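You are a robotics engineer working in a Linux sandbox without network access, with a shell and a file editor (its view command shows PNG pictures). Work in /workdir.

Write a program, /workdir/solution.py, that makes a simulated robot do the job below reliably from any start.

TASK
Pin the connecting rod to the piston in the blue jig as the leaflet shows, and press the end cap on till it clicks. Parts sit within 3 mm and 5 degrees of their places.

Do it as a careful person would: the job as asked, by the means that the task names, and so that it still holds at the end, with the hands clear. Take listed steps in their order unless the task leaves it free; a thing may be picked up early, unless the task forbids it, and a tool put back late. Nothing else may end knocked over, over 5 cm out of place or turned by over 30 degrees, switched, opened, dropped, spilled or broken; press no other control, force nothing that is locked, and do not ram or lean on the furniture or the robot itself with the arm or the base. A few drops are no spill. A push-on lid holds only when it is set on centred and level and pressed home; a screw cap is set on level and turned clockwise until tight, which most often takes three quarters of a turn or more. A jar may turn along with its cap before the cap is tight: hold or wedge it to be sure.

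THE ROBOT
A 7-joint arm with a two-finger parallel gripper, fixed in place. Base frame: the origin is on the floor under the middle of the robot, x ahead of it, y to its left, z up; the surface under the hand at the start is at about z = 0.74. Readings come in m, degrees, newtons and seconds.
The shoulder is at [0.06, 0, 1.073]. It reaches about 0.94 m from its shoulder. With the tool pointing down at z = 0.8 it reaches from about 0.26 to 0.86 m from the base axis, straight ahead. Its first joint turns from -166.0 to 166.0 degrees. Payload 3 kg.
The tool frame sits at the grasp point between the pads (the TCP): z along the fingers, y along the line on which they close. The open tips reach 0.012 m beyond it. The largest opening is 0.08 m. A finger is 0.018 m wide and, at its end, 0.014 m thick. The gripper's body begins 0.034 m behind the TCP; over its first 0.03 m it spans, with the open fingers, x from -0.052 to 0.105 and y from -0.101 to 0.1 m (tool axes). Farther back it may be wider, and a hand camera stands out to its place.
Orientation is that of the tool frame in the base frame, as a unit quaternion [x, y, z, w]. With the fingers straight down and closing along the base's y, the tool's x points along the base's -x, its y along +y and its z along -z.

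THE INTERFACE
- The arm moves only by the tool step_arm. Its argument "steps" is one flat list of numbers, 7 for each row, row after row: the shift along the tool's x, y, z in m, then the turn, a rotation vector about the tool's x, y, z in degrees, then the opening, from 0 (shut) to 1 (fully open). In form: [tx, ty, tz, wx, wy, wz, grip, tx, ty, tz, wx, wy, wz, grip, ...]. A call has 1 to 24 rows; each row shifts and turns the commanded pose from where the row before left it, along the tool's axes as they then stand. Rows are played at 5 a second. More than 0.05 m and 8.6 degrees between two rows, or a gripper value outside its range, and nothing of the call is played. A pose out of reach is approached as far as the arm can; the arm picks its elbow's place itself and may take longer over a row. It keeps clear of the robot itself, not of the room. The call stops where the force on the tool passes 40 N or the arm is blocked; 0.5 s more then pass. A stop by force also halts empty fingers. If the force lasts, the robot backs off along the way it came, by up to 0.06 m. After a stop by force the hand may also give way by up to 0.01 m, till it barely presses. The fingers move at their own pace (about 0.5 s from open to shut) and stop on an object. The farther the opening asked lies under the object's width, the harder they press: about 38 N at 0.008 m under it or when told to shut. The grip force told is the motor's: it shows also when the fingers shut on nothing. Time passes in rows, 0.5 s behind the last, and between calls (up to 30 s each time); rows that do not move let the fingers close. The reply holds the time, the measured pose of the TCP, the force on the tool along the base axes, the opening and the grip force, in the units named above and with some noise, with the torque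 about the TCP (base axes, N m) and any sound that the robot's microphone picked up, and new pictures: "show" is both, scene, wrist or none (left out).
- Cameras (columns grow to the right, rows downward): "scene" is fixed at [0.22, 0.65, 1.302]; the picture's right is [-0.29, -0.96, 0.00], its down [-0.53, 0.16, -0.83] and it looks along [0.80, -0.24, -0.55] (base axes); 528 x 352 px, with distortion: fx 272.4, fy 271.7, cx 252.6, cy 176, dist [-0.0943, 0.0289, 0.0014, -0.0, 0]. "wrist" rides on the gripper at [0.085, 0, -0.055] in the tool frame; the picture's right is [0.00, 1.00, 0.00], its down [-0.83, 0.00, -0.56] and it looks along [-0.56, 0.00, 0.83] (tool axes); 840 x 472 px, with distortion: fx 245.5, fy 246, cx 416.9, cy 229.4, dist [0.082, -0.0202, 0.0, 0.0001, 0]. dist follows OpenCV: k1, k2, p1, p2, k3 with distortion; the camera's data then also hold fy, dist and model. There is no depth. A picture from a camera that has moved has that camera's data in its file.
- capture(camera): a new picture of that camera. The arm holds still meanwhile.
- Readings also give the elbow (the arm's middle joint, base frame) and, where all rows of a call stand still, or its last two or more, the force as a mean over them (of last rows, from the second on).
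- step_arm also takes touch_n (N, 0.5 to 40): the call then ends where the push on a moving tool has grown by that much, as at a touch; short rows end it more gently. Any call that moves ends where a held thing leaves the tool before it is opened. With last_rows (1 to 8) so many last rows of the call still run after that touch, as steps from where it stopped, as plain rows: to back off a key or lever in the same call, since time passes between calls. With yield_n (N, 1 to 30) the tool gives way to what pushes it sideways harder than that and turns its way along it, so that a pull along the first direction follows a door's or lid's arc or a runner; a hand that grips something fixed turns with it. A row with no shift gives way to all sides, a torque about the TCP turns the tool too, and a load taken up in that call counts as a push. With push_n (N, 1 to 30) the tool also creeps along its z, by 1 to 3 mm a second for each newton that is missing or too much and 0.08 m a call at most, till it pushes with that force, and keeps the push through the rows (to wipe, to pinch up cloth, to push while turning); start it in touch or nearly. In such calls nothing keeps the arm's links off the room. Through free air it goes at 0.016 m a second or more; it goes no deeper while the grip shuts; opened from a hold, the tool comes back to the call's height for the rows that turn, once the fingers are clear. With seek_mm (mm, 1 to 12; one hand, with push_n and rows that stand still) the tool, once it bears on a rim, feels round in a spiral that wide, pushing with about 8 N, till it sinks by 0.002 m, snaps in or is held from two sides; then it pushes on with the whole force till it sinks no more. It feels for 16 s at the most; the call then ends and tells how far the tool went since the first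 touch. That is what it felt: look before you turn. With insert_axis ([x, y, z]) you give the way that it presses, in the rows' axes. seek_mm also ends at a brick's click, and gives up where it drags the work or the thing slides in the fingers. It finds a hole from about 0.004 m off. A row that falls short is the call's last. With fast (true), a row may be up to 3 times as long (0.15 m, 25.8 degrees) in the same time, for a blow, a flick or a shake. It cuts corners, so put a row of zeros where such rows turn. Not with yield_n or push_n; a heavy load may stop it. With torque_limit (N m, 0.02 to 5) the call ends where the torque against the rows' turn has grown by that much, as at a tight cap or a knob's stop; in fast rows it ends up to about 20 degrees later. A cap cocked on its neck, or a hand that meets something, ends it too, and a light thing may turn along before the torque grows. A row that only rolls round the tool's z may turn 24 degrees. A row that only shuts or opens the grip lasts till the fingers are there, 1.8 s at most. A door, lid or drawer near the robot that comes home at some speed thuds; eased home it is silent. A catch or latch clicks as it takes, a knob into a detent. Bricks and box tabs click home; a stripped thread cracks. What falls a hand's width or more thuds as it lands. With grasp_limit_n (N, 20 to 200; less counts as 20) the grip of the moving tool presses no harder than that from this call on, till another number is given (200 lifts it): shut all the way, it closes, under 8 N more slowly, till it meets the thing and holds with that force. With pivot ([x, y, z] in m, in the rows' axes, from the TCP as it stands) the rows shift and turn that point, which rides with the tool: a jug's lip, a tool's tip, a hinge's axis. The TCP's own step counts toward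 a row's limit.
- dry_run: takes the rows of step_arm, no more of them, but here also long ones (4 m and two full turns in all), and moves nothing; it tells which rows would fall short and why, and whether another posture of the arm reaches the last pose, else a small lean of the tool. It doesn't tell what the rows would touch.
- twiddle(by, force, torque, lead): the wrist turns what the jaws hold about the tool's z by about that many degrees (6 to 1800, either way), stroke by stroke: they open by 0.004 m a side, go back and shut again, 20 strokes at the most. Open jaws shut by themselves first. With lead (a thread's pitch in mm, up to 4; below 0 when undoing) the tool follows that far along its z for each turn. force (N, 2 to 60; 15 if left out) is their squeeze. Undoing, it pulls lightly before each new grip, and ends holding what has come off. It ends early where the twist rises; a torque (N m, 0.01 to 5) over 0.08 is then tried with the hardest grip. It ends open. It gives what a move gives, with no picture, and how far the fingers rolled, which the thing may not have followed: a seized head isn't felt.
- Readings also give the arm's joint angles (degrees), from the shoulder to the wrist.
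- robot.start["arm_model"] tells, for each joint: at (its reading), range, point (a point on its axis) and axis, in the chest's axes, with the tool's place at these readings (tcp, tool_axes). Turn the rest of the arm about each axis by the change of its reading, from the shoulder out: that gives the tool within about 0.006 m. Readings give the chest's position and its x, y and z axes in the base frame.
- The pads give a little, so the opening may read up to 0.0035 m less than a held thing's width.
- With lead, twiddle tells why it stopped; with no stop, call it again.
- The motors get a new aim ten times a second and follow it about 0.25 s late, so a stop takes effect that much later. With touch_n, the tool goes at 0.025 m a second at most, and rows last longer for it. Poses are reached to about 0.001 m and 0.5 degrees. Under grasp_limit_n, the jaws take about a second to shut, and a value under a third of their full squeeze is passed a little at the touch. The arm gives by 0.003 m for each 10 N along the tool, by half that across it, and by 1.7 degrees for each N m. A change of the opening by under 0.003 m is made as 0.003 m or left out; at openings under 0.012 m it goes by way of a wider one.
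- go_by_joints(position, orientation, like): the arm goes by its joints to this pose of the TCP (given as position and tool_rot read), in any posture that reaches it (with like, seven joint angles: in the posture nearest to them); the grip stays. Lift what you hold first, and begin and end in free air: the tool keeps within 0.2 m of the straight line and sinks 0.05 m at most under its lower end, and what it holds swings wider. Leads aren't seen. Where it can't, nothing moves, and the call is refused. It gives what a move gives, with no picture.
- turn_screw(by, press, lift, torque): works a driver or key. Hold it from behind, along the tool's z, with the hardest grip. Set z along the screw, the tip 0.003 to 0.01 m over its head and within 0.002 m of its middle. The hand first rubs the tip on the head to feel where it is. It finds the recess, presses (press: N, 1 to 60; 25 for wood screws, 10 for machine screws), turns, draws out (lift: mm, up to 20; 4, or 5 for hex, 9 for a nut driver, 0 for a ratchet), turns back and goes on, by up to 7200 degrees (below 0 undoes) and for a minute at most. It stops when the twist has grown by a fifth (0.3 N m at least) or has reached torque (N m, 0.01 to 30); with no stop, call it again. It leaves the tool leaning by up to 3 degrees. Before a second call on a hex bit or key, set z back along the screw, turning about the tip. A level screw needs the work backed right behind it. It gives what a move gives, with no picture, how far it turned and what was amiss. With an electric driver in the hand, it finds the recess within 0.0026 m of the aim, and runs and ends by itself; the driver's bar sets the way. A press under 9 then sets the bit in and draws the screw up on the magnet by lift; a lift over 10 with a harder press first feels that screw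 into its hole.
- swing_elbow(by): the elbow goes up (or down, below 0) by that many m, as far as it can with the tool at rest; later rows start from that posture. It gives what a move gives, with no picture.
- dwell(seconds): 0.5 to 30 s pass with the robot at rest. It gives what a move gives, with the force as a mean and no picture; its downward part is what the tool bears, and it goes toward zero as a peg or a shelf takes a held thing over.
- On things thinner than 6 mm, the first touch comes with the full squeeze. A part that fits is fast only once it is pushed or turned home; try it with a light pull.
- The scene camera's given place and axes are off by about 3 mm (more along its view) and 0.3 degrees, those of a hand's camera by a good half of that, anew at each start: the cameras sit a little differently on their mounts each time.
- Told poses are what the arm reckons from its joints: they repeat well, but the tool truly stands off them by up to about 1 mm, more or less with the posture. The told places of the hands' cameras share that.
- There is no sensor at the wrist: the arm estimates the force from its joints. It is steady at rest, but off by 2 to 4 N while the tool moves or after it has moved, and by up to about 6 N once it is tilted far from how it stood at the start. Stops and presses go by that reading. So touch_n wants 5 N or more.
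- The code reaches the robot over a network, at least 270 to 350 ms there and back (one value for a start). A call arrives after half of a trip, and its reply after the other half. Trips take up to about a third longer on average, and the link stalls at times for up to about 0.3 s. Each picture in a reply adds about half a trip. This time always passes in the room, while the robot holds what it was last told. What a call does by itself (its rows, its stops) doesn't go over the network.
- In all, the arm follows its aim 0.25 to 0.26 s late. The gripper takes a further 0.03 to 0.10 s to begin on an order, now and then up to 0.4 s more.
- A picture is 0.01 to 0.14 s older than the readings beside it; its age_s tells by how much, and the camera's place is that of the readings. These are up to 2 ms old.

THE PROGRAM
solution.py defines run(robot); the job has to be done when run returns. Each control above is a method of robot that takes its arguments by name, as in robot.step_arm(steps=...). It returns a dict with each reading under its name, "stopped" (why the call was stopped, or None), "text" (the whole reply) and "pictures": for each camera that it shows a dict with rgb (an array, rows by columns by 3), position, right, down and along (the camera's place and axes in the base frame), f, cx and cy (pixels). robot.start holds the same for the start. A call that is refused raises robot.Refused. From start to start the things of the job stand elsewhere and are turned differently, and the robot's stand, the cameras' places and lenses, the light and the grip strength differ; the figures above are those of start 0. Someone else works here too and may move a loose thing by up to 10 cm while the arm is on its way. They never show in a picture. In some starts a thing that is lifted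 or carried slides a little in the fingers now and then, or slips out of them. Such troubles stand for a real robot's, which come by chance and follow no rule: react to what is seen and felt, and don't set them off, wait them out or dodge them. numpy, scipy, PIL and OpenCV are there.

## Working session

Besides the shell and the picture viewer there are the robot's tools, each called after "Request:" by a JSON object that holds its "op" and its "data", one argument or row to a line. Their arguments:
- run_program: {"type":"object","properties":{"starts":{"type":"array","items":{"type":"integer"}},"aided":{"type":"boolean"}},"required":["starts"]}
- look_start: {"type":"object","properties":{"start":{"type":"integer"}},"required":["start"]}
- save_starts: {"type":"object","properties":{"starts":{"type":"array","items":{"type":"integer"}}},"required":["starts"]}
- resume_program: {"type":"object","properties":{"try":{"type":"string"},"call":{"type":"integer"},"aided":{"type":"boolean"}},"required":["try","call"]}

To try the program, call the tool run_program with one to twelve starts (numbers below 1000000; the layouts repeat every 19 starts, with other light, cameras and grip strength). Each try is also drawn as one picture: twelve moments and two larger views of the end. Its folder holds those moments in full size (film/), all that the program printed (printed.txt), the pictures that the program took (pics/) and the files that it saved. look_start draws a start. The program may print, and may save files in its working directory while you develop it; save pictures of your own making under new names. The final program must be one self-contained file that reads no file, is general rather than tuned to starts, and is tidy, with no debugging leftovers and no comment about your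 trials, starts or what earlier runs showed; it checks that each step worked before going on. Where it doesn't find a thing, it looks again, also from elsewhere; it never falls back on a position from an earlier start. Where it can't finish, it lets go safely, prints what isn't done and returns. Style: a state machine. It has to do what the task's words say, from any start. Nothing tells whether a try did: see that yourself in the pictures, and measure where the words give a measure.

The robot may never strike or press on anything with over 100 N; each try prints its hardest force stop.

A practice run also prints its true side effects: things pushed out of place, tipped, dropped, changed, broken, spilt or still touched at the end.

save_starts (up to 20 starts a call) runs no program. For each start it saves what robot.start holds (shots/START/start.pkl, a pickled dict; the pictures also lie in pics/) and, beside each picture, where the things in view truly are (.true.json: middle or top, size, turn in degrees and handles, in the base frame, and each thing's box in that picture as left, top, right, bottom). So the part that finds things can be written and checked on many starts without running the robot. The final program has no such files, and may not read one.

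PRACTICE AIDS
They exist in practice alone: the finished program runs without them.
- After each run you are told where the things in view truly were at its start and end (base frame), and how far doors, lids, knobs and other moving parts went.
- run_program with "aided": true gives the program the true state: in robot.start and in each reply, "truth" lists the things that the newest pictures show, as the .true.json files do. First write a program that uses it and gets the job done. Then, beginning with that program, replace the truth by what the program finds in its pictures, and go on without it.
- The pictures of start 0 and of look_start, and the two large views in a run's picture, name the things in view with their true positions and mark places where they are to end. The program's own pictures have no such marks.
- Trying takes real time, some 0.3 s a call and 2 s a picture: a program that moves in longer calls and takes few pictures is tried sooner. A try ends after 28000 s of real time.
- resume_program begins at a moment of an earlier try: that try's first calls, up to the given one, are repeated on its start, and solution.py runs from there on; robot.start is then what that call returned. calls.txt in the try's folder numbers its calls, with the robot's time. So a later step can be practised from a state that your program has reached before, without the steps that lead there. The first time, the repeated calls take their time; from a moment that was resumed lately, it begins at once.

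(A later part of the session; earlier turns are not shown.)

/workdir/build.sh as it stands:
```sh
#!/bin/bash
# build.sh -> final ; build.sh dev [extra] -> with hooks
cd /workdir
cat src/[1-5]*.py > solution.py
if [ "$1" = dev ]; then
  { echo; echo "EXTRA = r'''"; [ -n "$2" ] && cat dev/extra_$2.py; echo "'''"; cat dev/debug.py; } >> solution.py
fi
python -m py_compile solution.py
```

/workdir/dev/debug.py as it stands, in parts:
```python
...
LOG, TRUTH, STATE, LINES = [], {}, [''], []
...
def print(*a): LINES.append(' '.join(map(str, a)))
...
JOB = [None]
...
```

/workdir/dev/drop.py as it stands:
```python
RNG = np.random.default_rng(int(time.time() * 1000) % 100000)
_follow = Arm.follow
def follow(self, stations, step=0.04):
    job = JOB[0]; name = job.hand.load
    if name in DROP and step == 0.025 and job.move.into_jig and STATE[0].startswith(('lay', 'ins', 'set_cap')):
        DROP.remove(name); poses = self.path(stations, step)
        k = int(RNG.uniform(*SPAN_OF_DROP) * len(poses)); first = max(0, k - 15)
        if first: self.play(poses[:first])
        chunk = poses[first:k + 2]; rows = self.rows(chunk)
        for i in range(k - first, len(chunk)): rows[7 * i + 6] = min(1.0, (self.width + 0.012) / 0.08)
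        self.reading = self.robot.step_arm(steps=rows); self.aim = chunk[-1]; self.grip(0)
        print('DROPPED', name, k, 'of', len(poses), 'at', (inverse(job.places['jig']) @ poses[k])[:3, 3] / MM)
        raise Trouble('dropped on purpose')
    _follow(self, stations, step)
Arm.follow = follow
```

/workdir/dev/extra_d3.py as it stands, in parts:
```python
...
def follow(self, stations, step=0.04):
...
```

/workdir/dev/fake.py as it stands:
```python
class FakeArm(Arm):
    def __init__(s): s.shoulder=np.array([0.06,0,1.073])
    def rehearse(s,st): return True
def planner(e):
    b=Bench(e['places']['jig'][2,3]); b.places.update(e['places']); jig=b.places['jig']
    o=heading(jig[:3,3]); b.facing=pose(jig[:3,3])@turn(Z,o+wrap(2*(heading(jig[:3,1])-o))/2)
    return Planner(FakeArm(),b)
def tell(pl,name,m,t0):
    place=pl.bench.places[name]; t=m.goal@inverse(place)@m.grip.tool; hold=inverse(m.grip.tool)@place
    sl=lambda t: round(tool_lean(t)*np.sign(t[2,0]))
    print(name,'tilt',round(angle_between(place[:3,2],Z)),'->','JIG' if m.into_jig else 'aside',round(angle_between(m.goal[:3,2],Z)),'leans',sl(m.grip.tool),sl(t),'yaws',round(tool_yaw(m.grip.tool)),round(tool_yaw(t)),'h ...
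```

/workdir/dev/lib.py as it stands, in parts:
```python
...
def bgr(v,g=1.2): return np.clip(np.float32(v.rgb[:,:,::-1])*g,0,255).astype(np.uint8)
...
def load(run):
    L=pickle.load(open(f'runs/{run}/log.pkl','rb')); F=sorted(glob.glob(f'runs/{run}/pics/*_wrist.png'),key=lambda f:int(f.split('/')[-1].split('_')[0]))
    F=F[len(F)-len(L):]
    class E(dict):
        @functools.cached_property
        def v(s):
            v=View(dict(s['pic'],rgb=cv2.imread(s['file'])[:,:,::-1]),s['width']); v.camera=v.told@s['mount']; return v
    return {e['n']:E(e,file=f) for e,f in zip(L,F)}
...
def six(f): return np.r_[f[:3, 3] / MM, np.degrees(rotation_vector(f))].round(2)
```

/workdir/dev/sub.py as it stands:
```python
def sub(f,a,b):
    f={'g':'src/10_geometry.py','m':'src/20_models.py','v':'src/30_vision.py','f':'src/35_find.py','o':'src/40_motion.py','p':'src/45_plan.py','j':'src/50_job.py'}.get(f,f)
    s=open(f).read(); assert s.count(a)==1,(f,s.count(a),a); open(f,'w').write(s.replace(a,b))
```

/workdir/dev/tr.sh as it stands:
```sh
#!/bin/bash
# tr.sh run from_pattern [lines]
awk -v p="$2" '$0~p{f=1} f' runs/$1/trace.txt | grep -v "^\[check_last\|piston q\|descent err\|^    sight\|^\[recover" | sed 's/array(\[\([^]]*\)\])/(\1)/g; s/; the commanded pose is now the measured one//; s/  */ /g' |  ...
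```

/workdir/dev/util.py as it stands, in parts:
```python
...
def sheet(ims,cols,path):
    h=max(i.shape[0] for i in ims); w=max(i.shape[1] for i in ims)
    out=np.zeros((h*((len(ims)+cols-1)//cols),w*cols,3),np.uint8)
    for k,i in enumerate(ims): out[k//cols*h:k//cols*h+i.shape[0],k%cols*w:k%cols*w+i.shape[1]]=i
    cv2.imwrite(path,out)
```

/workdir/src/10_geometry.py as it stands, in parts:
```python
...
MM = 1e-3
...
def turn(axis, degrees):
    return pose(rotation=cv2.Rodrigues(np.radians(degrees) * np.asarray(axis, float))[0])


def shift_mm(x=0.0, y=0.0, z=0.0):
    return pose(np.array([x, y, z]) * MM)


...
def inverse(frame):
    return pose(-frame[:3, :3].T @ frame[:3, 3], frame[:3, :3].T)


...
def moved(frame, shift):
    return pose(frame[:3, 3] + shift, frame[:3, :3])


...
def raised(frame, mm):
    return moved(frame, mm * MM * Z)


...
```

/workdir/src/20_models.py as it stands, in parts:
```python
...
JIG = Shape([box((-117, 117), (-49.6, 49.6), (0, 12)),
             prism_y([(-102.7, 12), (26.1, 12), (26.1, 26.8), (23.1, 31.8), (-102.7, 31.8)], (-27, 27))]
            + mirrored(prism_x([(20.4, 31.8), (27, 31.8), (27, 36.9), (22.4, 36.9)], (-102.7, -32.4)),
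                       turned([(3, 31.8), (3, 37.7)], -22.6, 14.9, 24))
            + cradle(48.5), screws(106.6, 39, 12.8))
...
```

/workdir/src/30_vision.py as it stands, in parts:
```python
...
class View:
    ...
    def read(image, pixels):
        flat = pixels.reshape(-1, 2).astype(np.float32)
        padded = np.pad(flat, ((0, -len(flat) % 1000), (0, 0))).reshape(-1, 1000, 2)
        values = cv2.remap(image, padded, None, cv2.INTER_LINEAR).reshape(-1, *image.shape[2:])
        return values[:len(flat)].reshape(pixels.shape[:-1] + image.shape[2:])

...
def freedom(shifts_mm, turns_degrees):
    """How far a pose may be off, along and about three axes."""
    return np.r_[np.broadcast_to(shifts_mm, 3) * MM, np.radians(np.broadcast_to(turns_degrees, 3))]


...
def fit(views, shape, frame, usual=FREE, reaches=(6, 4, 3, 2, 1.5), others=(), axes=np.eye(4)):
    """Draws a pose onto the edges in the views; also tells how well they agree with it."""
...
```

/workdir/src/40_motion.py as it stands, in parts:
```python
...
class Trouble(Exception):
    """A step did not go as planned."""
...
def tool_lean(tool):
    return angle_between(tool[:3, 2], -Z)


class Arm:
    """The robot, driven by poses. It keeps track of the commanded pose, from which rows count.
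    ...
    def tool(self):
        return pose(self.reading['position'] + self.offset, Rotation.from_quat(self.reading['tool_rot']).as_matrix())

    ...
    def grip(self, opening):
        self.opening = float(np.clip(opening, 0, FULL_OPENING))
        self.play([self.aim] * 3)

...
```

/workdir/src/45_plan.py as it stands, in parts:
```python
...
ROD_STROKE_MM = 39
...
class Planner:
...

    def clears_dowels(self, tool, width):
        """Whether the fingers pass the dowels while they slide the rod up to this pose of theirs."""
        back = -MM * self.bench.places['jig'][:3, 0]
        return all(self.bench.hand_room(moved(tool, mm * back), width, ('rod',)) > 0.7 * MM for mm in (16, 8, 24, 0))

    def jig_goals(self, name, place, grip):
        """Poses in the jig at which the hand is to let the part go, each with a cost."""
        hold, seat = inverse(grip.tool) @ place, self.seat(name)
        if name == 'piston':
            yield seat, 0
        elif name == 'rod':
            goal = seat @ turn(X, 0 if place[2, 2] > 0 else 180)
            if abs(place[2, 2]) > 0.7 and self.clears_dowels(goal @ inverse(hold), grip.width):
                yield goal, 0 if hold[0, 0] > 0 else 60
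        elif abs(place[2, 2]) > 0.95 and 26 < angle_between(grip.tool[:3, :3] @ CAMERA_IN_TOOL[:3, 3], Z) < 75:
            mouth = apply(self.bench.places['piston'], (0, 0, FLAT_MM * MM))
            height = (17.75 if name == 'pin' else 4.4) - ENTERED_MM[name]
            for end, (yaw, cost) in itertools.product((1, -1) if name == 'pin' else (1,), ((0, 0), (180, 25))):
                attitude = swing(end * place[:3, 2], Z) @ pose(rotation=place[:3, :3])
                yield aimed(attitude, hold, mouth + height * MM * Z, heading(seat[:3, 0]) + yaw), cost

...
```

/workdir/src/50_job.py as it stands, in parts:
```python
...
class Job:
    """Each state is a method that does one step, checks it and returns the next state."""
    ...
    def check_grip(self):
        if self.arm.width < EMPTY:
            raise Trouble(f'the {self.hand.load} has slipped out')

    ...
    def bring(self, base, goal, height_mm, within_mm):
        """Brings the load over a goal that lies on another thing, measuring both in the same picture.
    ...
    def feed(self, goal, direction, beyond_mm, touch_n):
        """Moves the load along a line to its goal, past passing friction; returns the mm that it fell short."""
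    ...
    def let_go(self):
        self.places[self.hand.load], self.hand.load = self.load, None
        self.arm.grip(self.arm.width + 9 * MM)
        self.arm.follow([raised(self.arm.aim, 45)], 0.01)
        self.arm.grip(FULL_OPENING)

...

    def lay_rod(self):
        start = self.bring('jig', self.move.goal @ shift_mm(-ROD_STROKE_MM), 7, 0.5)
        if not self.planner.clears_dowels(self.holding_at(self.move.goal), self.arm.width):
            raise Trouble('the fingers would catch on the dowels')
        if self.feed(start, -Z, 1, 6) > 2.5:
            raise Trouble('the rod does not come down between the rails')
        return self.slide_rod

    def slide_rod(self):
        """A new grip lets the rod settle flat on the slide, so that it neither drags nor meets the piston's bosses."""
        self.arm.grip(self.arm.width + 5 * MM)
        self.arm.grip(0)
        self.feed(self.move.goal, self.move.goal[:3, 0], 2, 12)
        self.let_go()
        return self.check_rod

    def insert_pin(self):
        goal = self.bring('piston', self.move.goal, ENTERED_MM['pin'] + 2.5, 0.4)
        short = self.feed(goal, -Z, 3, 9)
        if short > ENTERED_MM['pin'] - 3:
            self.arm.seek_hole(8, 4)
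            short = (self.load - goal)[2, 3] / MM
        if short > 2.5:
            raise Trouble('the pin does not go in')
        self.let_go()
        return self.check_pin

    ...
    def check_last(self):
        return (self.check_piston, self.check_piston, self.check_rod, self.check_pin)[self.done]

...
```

Request:
{"op": "run_program", "data": {
  "starts": [42,43,44,45,46,47],
  "aided": true
}}

```text
start 42: the program ran to its end; ended at 325 s after 161 calls; force stops 0; side effects: none; picture: runs/028_start42/film.png
truly, at the start (base frame, m): piston middle [0.432, 0.192, 0.765], turned 61.0 degrees; connecting rod middle [0.436, 0.113, 0.748], turned -8.0 degrees; piston pin middle [0.681, 0.102, 0.758], turned -16.0 degrees; end cap middle [0.674, -0.165, 0.745], turned -61.0 degrees
truly, at the end (base frame, m): piston middle [0.585, 0.085, 0.78], turned -90.0 degrees; connecting rod middle [0.585, 0.032, 0.779], turned -90.0 degrees; end cap middle [0.584, 0.08, 0.803], turned -31.0 degrees; leaflet middle [0.921, 0.023, 0.873], turned -93.0 degrees
survey lay_piston lay_rod slide_rod insert_pin set_cap press_cap
peak MB 374 cpu 80
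Done: the rod is pinned to the piston and the end cap is home.

start 43: the program ran to its end; ended at 309 s after 144 calls; force stops 0; side effects: none; picture: runs/028_start43/film.png
truly, at the start (base frame, m): piston middle [0.738, 0.239, 0.765], turned -18.0 degrees; connecting rod middle [0.429, 0.115, 0.748], turned 142.0 degrees; piston pin middle [0.476, -0.001, 0.758], turned -50.0 degrees; end cap middle [0.415, -0.08, 0.745], turned 172.0 degrees
truly, at the end (base frame, m): piston middle [0.586, 0.185, 0.78], turned -90.0 degrees; connecting rod middle [0.585, 0.132, 0.779], turned -90.0 degrees; end cap middle [0.586, 0.18, 0.802], turned -158.0 degrees; leaflet middle [0.884, 0.222, 0.873], turned -87.0 degrees
survey lay_piston lay_rod slide_rod insert_pin set_cap press_cap
peak MB 374 cpu 69
Done: the rod is pinned to the piston and the end cap is home.

start 44: the program ran to its end; ended at 342 s after 157 calls; force stops 0; side effects: none; picture: runs/028_start44/film.png
truly, at the start (base frame, m): piston middle [0.709, 0.147, 0.765], turned 4.0 degrees; connecting rod middle [0.388, -0.091, 0.748], turned -172.0 degrees; piston pin middle [0.679, 0.074, 0.758], turned -14.0 degrees; end cap middle [0.722, 0.018, 0.745], turned 133.0 degrees
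truly, at the end (base frame, m): piston middle [0.585, 0.135, 0.78], turned -90.0 degrees; connecting rod middle [0.585, 0.082, 0.779], turned -90.0 degrees; end cap middle [0.585, 0.13, 0.802], turned -138.0 degrees; leaflet middle [0.899, 0.124, 0.873], turned -98.0 degrees
survey lay_piston lay_rod slide_rod insert_pin set_cap press_cap
peak MB 374 cpu 87
Done: the rod is pinned to the piston and the end cap is home.

start 45: the program ran to its end; ended at 306 s after 158 calls; force stops 0; side effects: none; picture: runs/028_start45/film.png
truly, at the start (base frame, m): piston middle [0.797, 0.158, 0.765], turned -96.0 degrees; connecting rod middle [0.71, -0.133, 0.748], turned -46.0 degrees; piston pin middle [0.747, 0.015, 0.758], turned 22.0 degrees; end cap middle [0.454, 0.156, 0.745], turned 171.0 degrees
truly, at the end (base frame, m): piston middle [0.635, 0.235, 0.78], turned -91.0 degrees; connecting rod middle [0.635, 0.182, 0.779], turned -90.0 degrees; end cap middle [0.635, 0.23, 0.803], turned 171.0 degrees; leaflet middle [0.962, 0.208, 0.873], turned -89.0 degrees
survey lay_piston lay_rod slide_rod insert_pin set_cap press_cap
peak MB 374 cpu 71
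Done: the rod is pinned to the piston and the end cap is home.

start 46: the program ran to its end; ended at 576 s after 242 calls; force stops 0; side effects: none; picture: runs/028_start46/film.png
truly, at the start (base frame, m): piston middle [0.781, 0.096, 0.765], turned 49.0 degrees; connecting rod middle [0.854, -0.042, 0.748], turned -42.0 degrees; piston pin middle [0.768, 0.205, 0.758], turned -89.0 degrees; end cap middle [0.755, 0.129, 0.745], turned 155.0 degrees
truly, at the end (base frame, m): piston middle [0.685, 0.184, 0.78], turned -90.0 degrees; connecting rod middle [0.685, 0.132, 0.779], turned -90.0 degrees; end cap middle [0.685, 0.179, 0.803], turned -115.0 degrees; leaflet middle [1.031, 0.128, 0.873], turned -92.0 degrees
survey lay_piston lay_rod recover lay_rod slide_rod recover survey lay_rod slide_rod insert_pin set_cap press_cap
peak MB 365 cpu 235
lay_rod: SLIP
slide_rod: the rod has slipped out
Done: the rod is pinned to the piston and the end cap is home.

start 47: the program ran to its end; ended at 535 s after 240 calls; force stops 0; side effects: none; picture: runs/028_start47/film.png
truly, at the start (base frame, m): piston middle [0.53, 0.153, 0.765], turned 68.0 degrees; connecting rod middle [0.741, 0.039, 0.748], turned -175.0 degrees; piston pin middle [0.754, 0.12, 0.758], turned 16.0 degrees; end cap middle [0.831, 0.306, 0.745], turned -117.0 degrees
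truly, at the end (base frame, m): piston middle [0.635, 0.235, 0.78], turned -90.0 degrees; connecting rod middle [0.635, 0.182, 0.779], turned -90.0 degrees; end cap middle [0.636, 0.23, 0.802], turned 150.0 degrees; leaflet middle [0.969, 0.235, 0.873], turned -91.0 degrees
survey lay_piston recover survey set_aside lay_piston lay_rod slide_rod insert_pin set_cap press_cap
peak MB 374 cpu 192
lay_piston: SLIP
Done: the rod is pinned to the piston and the end cap is home.
```

```bash
cd /workdir && for r in 027_start39 027_start40 028_start46; do grep -m1 -B5 -A12 "^\[slide_rod" runs/$r/trace.txt | grep -v "^    route\|piston q" | sed 's/array(\[\([^]]*\)\])/(\1)/g; s/; the commanded pose is now the measured one//; s/  */ /g' | cut -c1-175; echo ======; done; dev/tr.sh 027_start36 'choose_grip:rod' 12;  grep -B4 "met something" runs/027_start39/trace.txt | sed 's/  */ /g' | cut -c1-170
```

```text
 held #72 q 0.64 at [-34.09 -0.12 13.98] change [ 0.38 -0.01 -0.26 0.45 0.22 -0.08] w 16.1 | vs seat [-38.59 0.09 18.96 0.14 -0.49 0.4 ]
 held #74 q 0.63 at [-34.43 -0.15 14.17] change [-0.34 -0.03 0.19 0.06 -0.33 0.02] w 16.1 | vs seat [-39.98 -0.1 6.32 0.53 0.22 -0.14]
 held #76 q 0.61 at [-34.46 -0.02 14.19] change [-0.03 0.12 0.02 -0.17 -0.07 -0.07] w 16.1 | vs seat [-39.49 -0.51 6.24 0.02 -0.11 -0.05]
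 #77 t=195.5 {'touch_n': 6} [0.061, 0.6852, 0.7907] [-0.7, -2.1, 1.9] 0.0161 
 short -0.07
[slide_rod:rod] #77 t=195.5
 #80 t=201.6 {'touch_n': 12} STOP stopped in row 11: touch [0.0503, 0.6849, 0.7898] [1.1, 0.6, 0.3] 0.0161 
 #81 t=203.6 {'touch_n': 12} STOP stopped in row 6: touch [0.0502, 0.6848, 0.7899] [0.9, -0.1, 1.0] 0.0161 
 #82 t=205.5 {'touch_n': 12} STOP stopped in row 6: touch [0.0502, 0.6848, 0.79] [-0.2, -0.2, 0.2] 0.0161 
 short 28.53
[check_rod:rod] #85 t=210.9
 off seat [-28.78 -0.53 -0.43 1.34 0.4 0.32] -> check_piston
[check_piston:rod] #89 t=216.7
 off seat [-0.21 0.33 -0.37 -0.26 -0.47 -0.33] -> locate
[locate:rod] #93 t=221.1
 recognise_again [(0.75, 1.04, 0.75), (0.61, 0.45, 0. ), (0.57, 0.42, 0. ), (0.75, 1.04, 0.75), (0.76, 1.04, 0.76)]
======
 held #100 q 0.64 at [35.21 0.38 11.74] change [ 0.09 0. -0.19 -0.2 0.2 0.06] w 16.1 | vs seat [-38.63 -0.3 19.35 0.07 0.2 -0.04]
 held #102 q 0.68 at [35.31 0.39 11.63] change [ 0.11 0.01 -0.11 0.08 0.08 0.02] w 16.1 | vs seat [-38.55 -0.23 7.07 -0. 0.26 -0.07]
 #103 t=231.5 {'touch_n': 6} [0.6347, 0.19, 0.7919] [0.1, -1.0, 0.0] 0.0161 
 short 0.17
[slide_rod:rod] #103 t=231.5
 #106 t=237.3 {'touch_n': 12} STOP stopped in row 10: touch [0.635, 0.1989, 0.7911] [-1.7, -1.2, -0.2] 0.0164 
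 #107 t=239.1 {'touch_n': 12} STOP stopped in row 5: touch [0.6348, 0.1988, 0.791] [-1.8, -1.5, 0.1] 0.0164 
 #108 t=240.8 {'touch_n': 12} STOP stopped in row 5: touch [0.6348, 0.1989, 0.7911] [-2.6, -1.4, 0.0] 0.0164 
 short 29.65
[check_rod:rod] #111 t=246.0
 off seat [-28.86 -0.29 0.07 1.91 0.32 0.12] -> check_piston
[check_piston:rod] #115 t=250.7
 off seat [-0.1 0.21 0.4 0.2 -0.81 0.49] -> locate
[locate:rod] #119 t=255.2
 recognise_again [(0.73, 0.97, 0.73), (0.42, 0.32, 0. ), (0.68, 0.6 , 0. ), (0.73, 0.97, 0.73), (0.43, 0.57, 0.43)]
======
 held #103 q 0.73 at [-33.27 0.7 17.4 ] SLID [-2.55 1.28 8.75 1.47 -1.31 -1.01] w 16.6 | vs seat [-38.97 -0.57 10.03 1.11 1.32 1.57]
 held #105 q 0.76 at [-33.21 0.91 17.32] change [ 0.06 0.21 -0.07 0.54 -0.11 -0.09] w 16.6 | vs seat [-39.38 -0.36 7.03 0.34 0.09 -0.09]
 #106 t=278.1 {'touch_n': 6} [0.6867, 0.0815, 0.8037] [0.8, 0.6, -2.1] 0.0166 
 short -0.62
[slide_rod:rod] #106 t=278.1
slide_rod: the rod has slipped out
[recover:rod] #109 t=286.6
[check_last:rod] #112 t=292.1
[check_piston:rod] #112 t=292.1
 off seat [-0.44 -0.09 0.29 -0.04 -0.37 -0.32] -> locate
[locate:rod] #116 t=298.9
 recognise_again [( 0. , -0.06, 0. ), (0.79, 0.63, 0. ), (0.61, 0.53, 0. ), (0.42, 0.64, 0.42), (0.45, 0.41, 0. )]
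 leads []
 cpu 13.5
[locate:rod] #120 t=306.6
[survey:rod] #120 t=306.6
======
[choose_grip:rod] #119 t=278.2
 move JIG open 62 w 40 pick yaw/lean 145 0 goal [585.15 93.86 789.48] -45 0
[pick:rod] #121 t=278.2
[lift:rod] #128 t=304.2
 held #130 q 0.73 at [1.57 0.25 9.67] change [ 1.29 0.1 -0.1 0.42 -0.49 -0.88] w 39.0
[lay_rod:rod] #130 t=306.0
 route [[96.0, -88.0, 53.0, 145], [96.0, -88.0, 74.0, 145], [3.0, -80.0, 74.0, -46], [3.0, -80.0, 67.0, -46]]
 held #133 q 0.69 at [1.55 0.34 9.66] change [-0.02 0.09 -0.01 0.38 0.18 0.05] w 39.0 | vs seat [-38.34 -0.41 18.41 0.55 0.19 0.25]
 held #135 q 0.65 at [1.82 0.16 9.52] change [ 0.27 -0.18 -0.14 0.67 0.28 0.47] w 39.0 | vs seat [-39.31 0.51 7.91 0.48 0.18 -0.55]
 held #137 q 0.67 at [1.84 0.15 9.51] change [ 0.02 -0.01 -0.01 0.07 0.02 0.02] w 39.0 | vs seat [-39.05 -0.35 6.36 0.04 0.24 -0.07]
lay_rod: the fingers would catch on the dowels
[set_aside:rod] #138 t=325.2
 held #135 q 0.71 at [-34.81 0.01 12.95] change [-0.13 -0.06 0.11 -0.41 -0.15 0.08] w 16.1 | vs seat [-39.71 0.09 18.69 -0.59 0.24 -0.21]
 held #137 q 0.66 at [-34.77 -0.18 12.89] change [ 0.04 -0.19 -0.06 -0.5 0. 0.22] w 16.1 | vs seat [-38.85 0.05 5.93 -0.24 -0.39 0.12]
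 held #139 q 0.58 at [-35.86 -0.01 12.76] change [-1.09 0.17 -0.14 2.46 -0.99 -0.36] w 15.8 | vs seat [-40.65 -1.02 6.4 2.58 0.97 0.48]
 #140 t=329.2 {'touch_n': 12} STOP stopped in row 4: the held thing left the tool; the commanded pose is now the measured one [0.061, 0.6847, 0.8028] [-0.7, 0.5, -0.2] 0.
lay_rod: the rod met something or slipped out
```

```bash
cd /workdir && cat > dev/x.py <<'EOF'
exec(open('dev/lib.py').read()); exec(open('dev/fake.py').read())
ims=[]
for run,n in (('027_start39',76),('027_start40',102),('026_start33',230)):
    L=load(run); e=L[n]; jig=e['places']['jig']
    print(run,'tool',six(e['tool']),'jig z',jig[2,3],'mount',six(e['mount']),'lean',tool_lean(e['tool']),e['truth']['connecting rod']['centre'], 'load z',(e['tool']@e['hold'])[2,3])
    f,q=fit([e.v],JIG,jig,freedom((1,1,0.3),0.2)); print(six(inverse(jig)@f),q)
    ims.append(cv2.resize(bgr(e.v)[150:400,270:570],None,fx=1.4,fy=1.4,interpolation=cv2.INTER_CUBIC))
sheet(ims,3,'pics/a.png')
EOF
python dev/x.py; grep -h "^7[5-9] \|^8[0-2] " runs/027_start39/calls.txt
```

```text
027_start39 tool [ 61.9  684.85 797.22  -0.18 176.45   0.  ] jig z 0.739391458744732 mount [-1.09 -0.77 -1.81 -0.18 -0.22 -0.17] lean 3.551199278651922 [0.057, 0.685, 0.786] load z 0.7852098146997627
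[-0.21 -0.18 -0.28  0.25 -0.28  0.14] 0.46267816717706994
027_start40 tool [ 635.08  190.38  798.07 -126.97  126.61   -0.18] jig z 0.73946902530237 mount [ 0.71 -1.94 -1.74 -0.29  0.15 -0.14] lean 0.6971292196273471 [0.635, 0.194, 0.786] load z 0.7860759791492201
[-0.02 -0.08  0.05  0.15  0.27 -0.07] 0.6851705962123903
026_start33 tool [ 634.67   88.78  797.57 -127.04 -127.04   -0.18] jig z 0.7391124620301418 mount [-1.97 -1.18 -1.71 -0.13 -0.02 -0.15] lean 0.36242384902746255 [0.635, 0.092, 0.786] load z 0.7853175445621534
[-0.03  0.1   0.1   0.22 -0.29  0.05] 0.39236107448879615
75 193.2 s step_arm
76 193.4 s capture
77 195.5 s step_arm
78 197.1 s step_arm
79 198.7 s step_arm
80 201.6 s step_arm
81 203.6 s step_arm
82 205.5 s step_arm
```

```bash
cd /workdir && cat > dev/x.py <<'EOF'
exec(open('dev/sub.py').read())
s=open('src/45_plan.py').read()
a=s.index("    def clears_dowels"); b=s.index("    def jig_goals")
open('src/45_plan.py','w').write(s[:a]+s[b:])
sub('p', '''            goal = seat @ turn(X, 0 if place[2, 2] > 0 else 180)
            if abs(place[2, 2]) > 0.7 and self.clears_dowels(goal @ inverse(hold), grip.width):
                yield goal, 0 if hold[0, 0] > 0 else 60
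''', '''            if abs(place[2, 2]) > 0.7:
                yield seat @ turn(X, 0 if place[2, 2] > 0 else 180), 0 if hold[0, 0] > 0 else 60
''')
s=open('src/50_job.py').read()
a=s.index("    def lay_rod"); b=s.index("    def insert_pin")
s=s[:a]+'''    def lay_rod(self):
        start = self.bring('jig', self.move.goal @ shift_mm(-ROD_STROKE_MM), 7, 0.5)
        if self.feed(start, -Z, 1, 6) > 3:
            raise Trouble('the rod does not come down between the rails')
        return self.slide_rod

    def slide_rod(self):
        """The rod is let settle on the slide and taken anew 4 mm over the rails, so that the tips pass the dowels."""
        rod = self.load
        self.arm.grip(max(self.arm.width + 4 * MM, 0.03))
        self.arm.feel(-16 * MM * Z, 8, 1.5 * MM)
        self.arm.follow([raised(self.arm.aim, 4)])
        self.arm.grip(0)
        self.hand.hold = inverse(self.arm.tool) @ rod
        self.check_grip()
        self.feed(self.move.goal, self.move.goal[:3, 0], 2, 12)
        self.let_go()
        return self.check_rod

'''+s[b:]
open('src/50_job.py','w').write(s)
sub('j', "(self.check_piston, self.check_piston, self.check_rod, self.check_pin)", "(self.check_piston, self.check_rod, self.check_rod, self.check_pin)")
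EOF
python dev/x.py; cat > dev/extra_s.py <<'EOF'
_feel = Arm.feel
def feel(self, shift, touch_n=7.0, step=3 * MM):
    z0 = self.tool[2, 3]; out = _feel(self, shift, touch_n, step)
    if STATE[0].startswith('slide'): print('    feel', out, 'tips over jig from', round((z0 - JOB[0].places['jig'][2, 3]) / MM - 12, 1), 'to', round((self.tool[2, 3] - JOB[0].places['jig'][2, 3]) / MM - 12, 1), 'aim', round((self.aim - self.tool)[2, 3] / MM, 1), 'w', self.width)
    return out
Arm.feel = feel
EOF
./build.sh dev s
```

```text
(no output)
```

Request:
{"op": "run_program", "data": {
  "starts": [48,49,50,51,52,53],
  "aided": true
}}

```text
start 48: the program ran to its end; ended at 465 s after 233 calls; force stops 0; side effects: none; picture: runs/029_start48/film.png
truly, at the start (base frame, m): piston middle [0.022, 0.792, 0.767], turned 75.0 degrees; connecting rod middle [0.114, 0.75, 0.748], turned 51.0 degrees; piston pin middle [0.269, 0.695, 0.758], turned -98.0 degrees; end cap middle [0.407, 0.447, 0.745], turned -44.0 degrees
truly, at the end (base frame, m): piston middle [0.215, 0.635, 0.78], turned 0.0 degrees; connecting rod middle [0.268, 0.635, 0.779], turned 0.0 degrees; end cap middle [0.22, 0.635, 0.803], turned -13.0 degrees; leaflet middle [0.162, 0.968, 0.873], turned 0.0 degrees
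survey set_aside set_aside lay_piston lay_rod slide_rod insert_pin set_cap press_cap
peak MB 374 cpu 100
Done: the rod is pinned to the piston and the end cap is home.

start 49: the program ran to its end; ended at 343 s after 183 calls; force stops 0; side effects: none; picture: runs/029_start49/film.png
truly, at the start (base frame, m): piston middle [0.772, 0.266, 0.765], turned 24.0 degrees; connecting rod middle [0.704, 0.047, 0.748], turned -30.0 degrees; piston pin middle [0.46, -0.038, 0.758], turned 27.0 degrees; end cap middle [0.452, 0.189, 0.745], turned -35.0 degrees
truly, at the end (base frame, m): piston middle [0.586, 0.235, 0.78], turned -90.0 degrees; connecting rod middle [0.585, 0.182, 0.779], turned -90.0 degrees; end cap middle [0.586, 0.23, 0.802], turned -39.0 degrees; leaflet middle [0.933, 0.203, 0.873], turned -91.0 degrees
survey lay_piston lay_rod slide_rod insert_pin set_cap recover set_cap press_cap
peak MB 374 cpu 67
set_cap: SLIP
Done: the rod is pinned to the piston and the end cap is home.

start 50: the program ran to its end; ended at 363 s after 190 calls; force stops 0; side effects: none; picture: runs/029_start50/film.png
truly, at the start (base frame, m): piston middle [0.514, 0.133, 0.772], turned -23.0 degrees; connecting rod middle [0.752, 0.031, 0.748], turned 60.0 degrees; piston pin middle [0.511, 0.009, 0.758], turned -165.0 degrees; end cap middle [0.485, -0.057, 0.745], turned -50.0 degrees
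truly, at the end (base frame, m): piston middle [0.585, 0.184, 0.78], turned -90.0 degrees; connecting rod middle [0.585, 0.132, 0.779], turned -90.0 degrees; end cap middle [0.585, 0.179, 0.802], turned -8.0 degrees; leaflet middle [0.917, 0.106, 0.873], turned -89.0 degrees
survey lay_piston recover lay_rod slide_rod insert_pin set_cap press_cap
peak MB 374 cpu 96
lift: SLIP
Done: the rod is pinned to the piston and the end cap is home.

start 51: the program ran to its end; ended at 359 s after 175 calls; force stops 0; side effects: none; picture: runs/029_start51/film.png
truly, at the start (base frame, m): piston middle [0.484, 0.171, 0.765], turned 144.0 degrees; connecting rod middle [0.715, 0.204, 0.748], turned -37.0 degrees; piston pin middle [0.485, -0.057, 0.758], turned -61.0 degrees; end cap middle [0.787, -0.083, 0.745], turned 90.0 degrees
truly, at the end (base frame, m): piston middle [0.585, 0.185, 0.78], turned -90.0 degrees; connecting rod middle [0.585, 0.132, 0.779], turned -90.0 degrees; end cap middle [0.585, 0.18, 0.802], turned 180.0 degrees; leaflet middle [0.894, 0.193, 0.873], turned -92.0 degrees
survey lay_piston lay_rod slide_rod insert_pin survey set_cap press_cap
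peak MB 374 cpu 80
Done: the rod is pinned to the piston and the end cap is home.

start 52: the program ran to its end; ended at 294 s after 155 calls; force stops 0; side effects: none; picture: runs/029_start52/film.png
truly, at the start (base frame, m): piston middle [0.531, 0.392, 0.765], turned 105.0 degrees; connecting rod middle [0.51, -0.115, 0.748], turned -32.0 degrees; piston pin middle [0.634, -0.152, 0.758], turned 179.0 degrees; end cap middle [0.767, -0.006, 0.745], turned -91.0 degrees
truly, at the end (base frame, m): piston middle [0.635, 0.185, 0.78], turned -90.0 degrees; connecting rod middle [0.635, 0.131, 0.779], turned -90.0 degrees; end cap middle [0.635, 0.18, 0.802], turned -76.0 degrees; leaflet middle [0.967, 0.209, 0.873], turned -89.0 degrees
survey lay_piston lay_rod slide_rod insert_pin set_cap press_cap
peak MB 374 cpu 57
Done: the rod is pinned to the piston and the end cap is home.

start 53: the program ran to its end; ended at 303 s after 154 calls; force stops 0; side effects: none; picture: runs/029_start53/film.png
truly, at the start (base frame, m): piston middle [0.595, 0.357, 0.765], turned 179.0 degrees; connecting rod middle [0.795, 0.187, 0.748], turned 155.0 degrees; piston pin middle [0.532, 0.061, 0.758], turned -158.0 degrees; end cap middle [0.647, -0.191, 0.745], turned -25.0 degrees
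truly, at the end (base frame, m): piston middle [0.685, 0.135, 0.78], turned -90.0 degrees; connecting rod middle [0.685, 0.082, 0.779], turned -90.0 degrees; end cap middle [0.685, 0.131, 0.803], turned 6.0 degrees; leaflet middle [1.002, 0.083, 0.873], turned -92.0 degrees
survey lay_piston lay_rod slide_rod insert_pin set_cap press_cap
peak MB 374 cpu 74
Done: the rod is pinned to the piston and the end cap is home.
```

```bash
cd /workdir && for r in runs/029*; do echo $r; awk '/^\[slide_rod/{f=1;next} /^\[(locate|check_piston|recover)/{f=0} f' $r/trace.txt | grep "feel\|short\|off seat" | sed 's/  */ /g' | cut -c1-120; done
```

```text
runs/029_start48
 feel True tips over jig from 40.4 to 37.7 aim 0.0 w 0.0297
 feel False tips over jig from 41.5 to 42.2 aim -0.5 w 0.0167
 short -1.11
 off seat [ 0.31 -0.08 0.18 0.79 0.67 -0.49] -> locate
runs/029_start49
 feel True tips over jig from 41.3 to 37.8 aim 0.0 w 0.0299
 feel False tips over jig from 41.6 to 41.4 aim 0.4 w 0.0161
 short -1.4
 off seat [ 0.01 -0.01 0.19 0.96 -0.16 0.35] -> locate
runs/029_start50
 feel True tips over jig from 38.7 to 38.7 aim 0.0 w 0.0432
 feel False tips over jig from 42.2 to 43.0 aim -0.3 w 0.0389
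 short -0.64
 off seat [-0.16 -0.01 -0.4 0.71 0.16 -1.12] -> locate
runs/029_start51
 feel True tips over jig from 40.5 to 37.5 aim 0.0 w 0.0302
 feel False tips over jig from 41.1 to 40.8 aim 0.8 w 0.0162
 short -0.73
 off seat [-0.09 -0.06 0.01 0.81 -0.18 -0.06] -> locate
runs/029_start52
 feel True tips over jig from 40.2 to 37.4 aim 0.0 w 0.0302
 feel False tips over jig from 41.0 to 41.1 aim 0.3 w 0.0162
 short -0.79
 off seat [-0.68 0.16 -0.11 0.53 -0.58 0.19] -> locate
runs/029_start53
 feel True tips over jig from 40.3 to 37.0 aim 0.0 w 0.0299
 feel False tips over jig from 40.9 to 40.6 aim 0.4 w 0.016
 short -0.98
 off seat [-0.3 0.01 -0.32 1.01 0.47 -0.35] -> locate
```

```bash
cd /workdir && cat > dev/extra_k.py <<'EOF'
_bring = Job.bring
ONCE = ['pin', 'cap']
def bring(self, *a):
    out = _bring(self, *a)
    if self.hand.load in ONCE:
        name = self.hand.load; ONCE.remove(name)
        k = int(round(self.places['jig'][1, 3] * 20)) % 2
        if name == 'pin' and k:
            print('EARLY RELEASE'); self.arm.feel(-7 * MM * Z, 9); return self.load
        d = np.array([0.7, 0.7, 0]) * (2.2 if name == 'pin' else 1.6) * MM
        print('OFFSET', name); self.arm.follow([raised(moved(self.arm.aim, d), 6), moved(self.arm.aim, d)], 0.004)
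        return moved(out, d)
    return out
Job.bring = bring
EOF
./build.sh dev k; grep -h "^     cap .*tilt 1[5-8][0-9]" runs/02*/trace.txt | head -5; grep -l "^     cap .*tilt 1[5-8][0-9]" runs/02*/trace.txt; grep -l "^\[nudge\|^\[push_pin\|seek_mm" runs/02*/trace.txt
```

```text
     cap [638.58 -31.03 744.27] tilt 179.8 yaw 179 err [ 0.58 -0.03 -0.73] 180
     cap [638.65 -31.2  744.18] tilt 179.9 yaw -179 err [ 0.65 -0.2  -0.82] 180
     cap [507.67 226.91 745.38] tilt 179.8 yaw -178 err [-0.33 -0.09  0.38] 180
     cap [507.8  227.2  744.83] tilt 179.7 yaw 179 err [-0.2   0.2  -0.17] 180
     cap [789.05 -83.93 747.19] tilt 179.9 yaw 2 err [ 2.05 -0.93  2.19] 0
runs/020_start13/trace.txt
runs/020_start18/trace.txt
runs/026_start32/trace.txt
runs/027_start38/trace.txt
runs/029_start51/trace.txt
runs/029_start53/trace.txt
runs/021_start8/trace.txt
runs/022_start8/trace.txt
runs/023_start8/trace.txt
```

Request:
{"op": "run_program", "data": {
  "starts": [54,55,56,57,58,59],
  "aided": true
}}

```text
start 54: the program ran to its end; ended at 352 s after 171 calls; force stops 0; side effects: none; picture: runs/030_start54/film.png
truly, at the start (base frame, m): piston middle [0.487, 0.211, 0.765], turned -136.0 degrees; connecting rod middle [0.711, 0.193, 0.748], turned -151.0 degrees; piston pin middle [0.638, -0.055, 0.758], turned 59.0 degrees; end cap middle [0.68, 0.048, 0.745], turned 21.0 degrees
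truly, at the end (base frame, m): piston middle [0.586, 0.185, 0.78], turned -90.0 degrees; connecting rod middle [0.585, 0.132, 0.779], turned -90.0 degrees; end cap middle [0.586, 0.18, 0.802], turned 6.0 degrees; leaflet middle [0.904, 0.199, 0.873], turned -93.0 degrees
survey lay_piston lay_rod slide_rod insert_pin push_pin set_cap press_cap
peak MB 375 cpu 76
EARLY RELEASE
OFFSET cap
Done: the rod is pinned to the piston and the end cap is home.

start 55: the program ran to its end; ended at 388 s after 192 calls; force stops 0; side effects: none; picture: runs/030_start55/film.png
truly, at the start (base frame, m): piston middle [0.712, 0.178, 0.765], turned 36.0 degrees; connecting rod middle [0.686, 0.006, 0.748], turned 100.0 degrees; piston pin middle [0.485, 0.083, 0.758], turned 137.0 degrees; end cap middle [0.498, 0.195, 0.745], turned -30.0 degrees; leaflet middle [0.86, 0.179, 0.873], turned -91.0 degrees
truly, at the end (base frame, m): piston middle [0.586, 0.185, 0.78], turned -90.0 degrees; connecting rod middle [0.585, 0.132, 0.779], turned -91.0 degrees; end cap middle [0.586, 0.18, 0.803], turned -91.0 degrees; leaflet middle [0.86, 0.179, 0.873], turned -91.0 degrees
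survey set_aside lay_piston lay_rod slide_rod insert_pin set_cap press_cap
peak MB 374 cpu 65
EARLY RELEASE
OFFSET cap
Done: the rod is pinned to the piston and the end cap is home.

start 56: the program ran to its end; ended at 298 s after 154 calls; force stops 0; side effects: none; picture: runs/030_start56/film.png
truly, at the start (base frame, m): piston middle [0.666, 0.084, 0.765], turned -87.0 degrees; connecting rod middle [0.705, 0.224, 0.748], turned -17.0 degrees; piston pin middle [0.417, 0.208, 0.758], turned -121.0 degrees; end cap middle [0.481, 0.097, 0.745], turned -60.0 degrees
truly, at the end (base frame, m): piston middle [0.585, 0.235, 0.78], turned -90.0 degrees; connecting rod middle [0.586, 0.182, 0.779], turned -91.0 degrees; end cap middle [0.585, 0.23, 0.802], turned -45.0 degrees; leaflet middle [0.89, 0.269, 0.873], turned -89.0 degrees
survey lay_piston lay_rod slide_rod insert_pin set_cap press_cap
peak MB 374 cpu 64
OFFSET pin
OFFSET cap
Done: the rod is pinned to the piston and the end cap is home.

start 57: the program ran to its end; ended at 897 s after 446 calls; force stops 0; side effects: none; picture: runs/030_start57/film.png
truly, at the start (base frame, m): piston middle [0.784, 0.013, 0.765], turned -116.0 degrees; connecting rod middle [0.721, 0.332, 0.748], turned 179.0 degrees; piston pin middle [0.725, 0.266, 0.758], turned -45.0 degrees; end cap middle [0.574, 0.256, 0.745], turned 92.0 degrees
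truly, at the end (base frame, m): piston middle [0.636, 0.235, 0.78], turned -90.0 degrees; connecting rod middle [0.635, 0.182, 0.779], turned -91.0 degrees; end cap middle [0.636, 0.23, 0.802], turned 4.0 degrees; leaflet middle [0.905, 0.285, 0.873], turned -90.0 degrees
survey set_aside set_aside set_aside lay_piston recover set_aside recover survey set_aside set_aside lay_piston recover lay_rod recover recover lay_rod slide_rod insert_pin set_cap press_cap
peak MB 374 cpu 185
lay_piston: SLIP
set_aside: the piston has slipped out
lift: SLIP
lay_rod: SLIP
lift: SLIP
OFFSET pin
OFFSET cap
Done: the rod is pinned to the piston and the end cap is home.

start 58: the program ran to its end; ended at 382 s after 181 calls; force stops 0; side effects: none; picture: runs/030_start58/film.png
truly, at the start (base frame, m): piston middle [0.036, 0.62, 0.771], turned 81.0 degrees; connecting rod middle [0.201, 0.773, 0.748], turned 60.0 degrees; piston pin middle [0.072, 0.766, 0.758], turned -62.0 degrees; end cap middle [0.136, 0.563, 0.745], turned -89.0 degrees
truly, at the end (base frame, m): piston middle [-0.035, 0.686, 0.78], turned 0.0 degrees; connecting rod middle [0.018, 0.686, 0.779], turned 0.0 degrees; end cap middle [-0.029, 0.686, 0.803], turned -69.0 degrees; leaflet middle [0.07, 0.961, 0.873], turned 0.0 degrees
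survey lay_piston lay_rod slide_rod insert_pin survey set_cap press_cap
peak MB 374 cpu 79
OFFSET pin
OFFSET cap
Done: the rod is pinned to the piston and the end cap is home.

start 59: the program ran to its end; ended at 335 s after 167 calls; force stops 0; side effects: none; picture: runs/030_start59/film.png
truly, at the start (base frame, m): piston middle [0.739, 0.503, 0.765], turned -24.0 degrees; connecting rod middle [0.746, 0.226, 0.748], turned -85.0 degrees; piston pin middle [0.427, 0.056, 0.758], turned -147.0 degrees; end cap middle [0.455, 0.269, 0.745], turned 112.0 degrees
truly, at the end (base frame, m): piston middle [0.636, 0.285, 0.78], turned -90.0 degrees; connecting rod middle [0.635, 0.232, 0.779], turned -91.0 degrees; end cap middle [0.636, 0.28, 0.802], turned 97.0 degrees; leaflet middle [0.916, 0.271, 0.873], turned -96.0 degrees
survey lay_piston lay_rod slide_rod insert_pin push_pin set_cap press_cap
peak MB 375 cpu 51
EARLY RELEASE
OFFSET cap
Done: the rod is pinned to the piston and the end cap is home.
```

```bash
cd /workdir && dev/tr.sh 030_start56 'OFFSET pin' 40 | grep -v "^ route\|^ held\|^.locate\|^.choose\|^.pick\|^.lift\|recogn" | cut -c1-200; grep -h "heard" runs/0[23]*/trace.txt | sed 's/.*heard/heard/' | sort | uniq -c; for r in 026_start32 029_start51 029_start53; do grep "^     cap \|^\[.*:cap\|^\[find_parts" runs/$r/trace.txt | head -7 | cut -c1-110; done
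```

```text
OFFSET pin
 #105 t=211.9 {'touch_n': 9} STOP stopped in row 6: touch [0.5866, 0.2306, 0.8341] [-0.3, 0.4, 1.3] 0.0132 
 #106 t=213.5 {'touch_n': 9} STOP stopped in row 4: touch [0.5866, 0.2306, 0.8341] [0.0, 1.6, 1.0] 0.0132 
 #107 t=215.1 {'touch_n': 9} STOP stopped in row 4: touch [0.5865, 0.2307, 0.8341] [-0.1, -0.3, 1.5] 0.0132 
 short 15.21
 #108 t=218.8 {'push_n': 8, 'seek_mm': 4, 'insert_axis': [-0.003016731460333691, 0.0017622023303621901, 0.999993896968498]} STOP stopped in row 3: it sank and bears again, or is held from tw
[check_pin:pin] #111 t=224.2
 pin_end [15.5 1. ]
 off seat [ 0. 0. -1.1 0. 0. 0. ] -> locate
 cap [481.45 95.89 744.72] tilt 0.1 yaw -4 err [ 0.45 -1.11 -0.28] 0
 move JIG open 41 w 19 pick yaw/lean 75 0 goal [585.68 228.65 814.71] 90 0
[set_cap:cap] #129 t=250.7
OFFSET cap
 #137 t=265.1 {'touch_n': 6} STOP stopped in row 3: touch [0.5865, 0.2301, 0.8147] [0.5, -0.3, 2.3] 0.0174 
 short 0.45
[check_cap:cap] #140 t=270.5
 colour_shares [0.76 0.08]
 colour_shares [0.84 0. ]
 off seat [-0. -0.27 0.9 -0.53 0.38 -0.09] -> press_cap
[press_cap:cap] #144 t=275.4
 #147 t=286.9 {'touch_n': 25} STOP stopped in row 24: touch [0.5869, 0.2292, 0.819] [1.1, 0.4, 1.2] 0.0 {'heard': 'snap'}
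[check_cap:cap] #149 t=290.8
 colour_shares [0.78 0.07]
 colour_shares [0.84 0. ]
 off seat [ 0.14 -0.16 -0.16 -0.52 0.93 0.16] -> finish
[finish:] #153 t=295.8
Done: the rod is pinned to the piston and the end cap is home.
     48 heard': 'snap'}
      3 heard': 'thud'}
[find_parts:piston] #22 t=38.6
     cap [789.05 -83.93 747.19] tilt 179.9 yaw 2 err [ 2.05 -0.93  2.19] 0
[find_parts:piston] #70 t=162.9
     cap [788.26 -81.92 748.85] tilt 31.5 yaw -22 err [1.26 1.08 3.85] 0
[locate:cap] #199 t=433.3
     cap [788.59 -83.13 745.87] tilt 0.3 yaw -13 err [ 1.59 -0.13  0.87] 0
[choose_grip:cap] #203 t=443.4
[find_parts:piston] #22 t=39.8
     cap [786.95 -83.64 746.72] tilt 179.9 yaw 0 err [-0.05 -0.64  1.72] 0
[locate:cap] #111 t=233.3
[locate:cap] #115 t=246.4
[survey:cap] #115 t=246.4
[find_parts:cap] #135 t=284.4
     cap [758.74  -0.72 744.45] tilt 0.0 yaw 0 err [-0.26 -0.72 -0.55] 0
[find_parts:piston] #22 t=36.7
     cap [ 647.05 -191.17  747.63] tilt 179.9 yaw 0 err [ 0.05 -0.17  2.63] 0
[locate:cap] #116 t=235.9
     cap [ 647.29 -191.64  744.8 ] tilt 0.0 yaw -1 err [ 0.29 -0.64 -0.2 ] 0
[choose_grip:cap] #120 t=241.8
[pick:cap] #121 t=241.8
[lift:cap] #128 t=255.6
```

View /workdir/runs/030_start57/film.png

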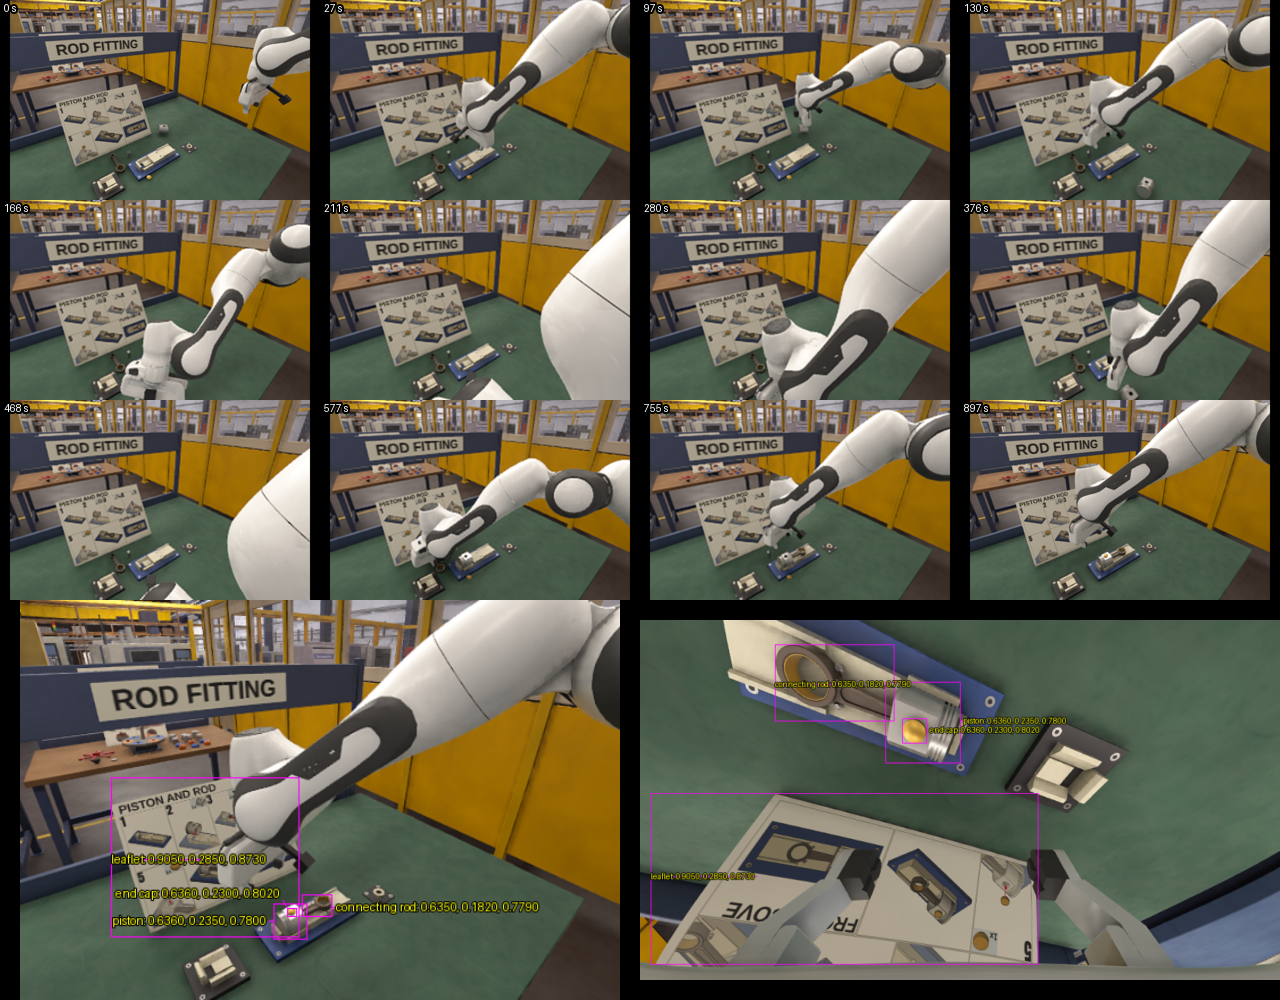

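```bash
cd /workdir && { echo "DROP = ['pin', 'pin', 'cap', 'cap']; SPAN_OF_DROP = (0.35, 0.97)"; cat dev/drop.py; cat <<'EOF'
_jc = jig_candidates
def jig_candidates(views, z):
    return [] if len(views) == 2 else _jc(views, z)
EOF
} > dev/extra_d4.py; ./build.sh dev d4
```

```text
(no output)
```

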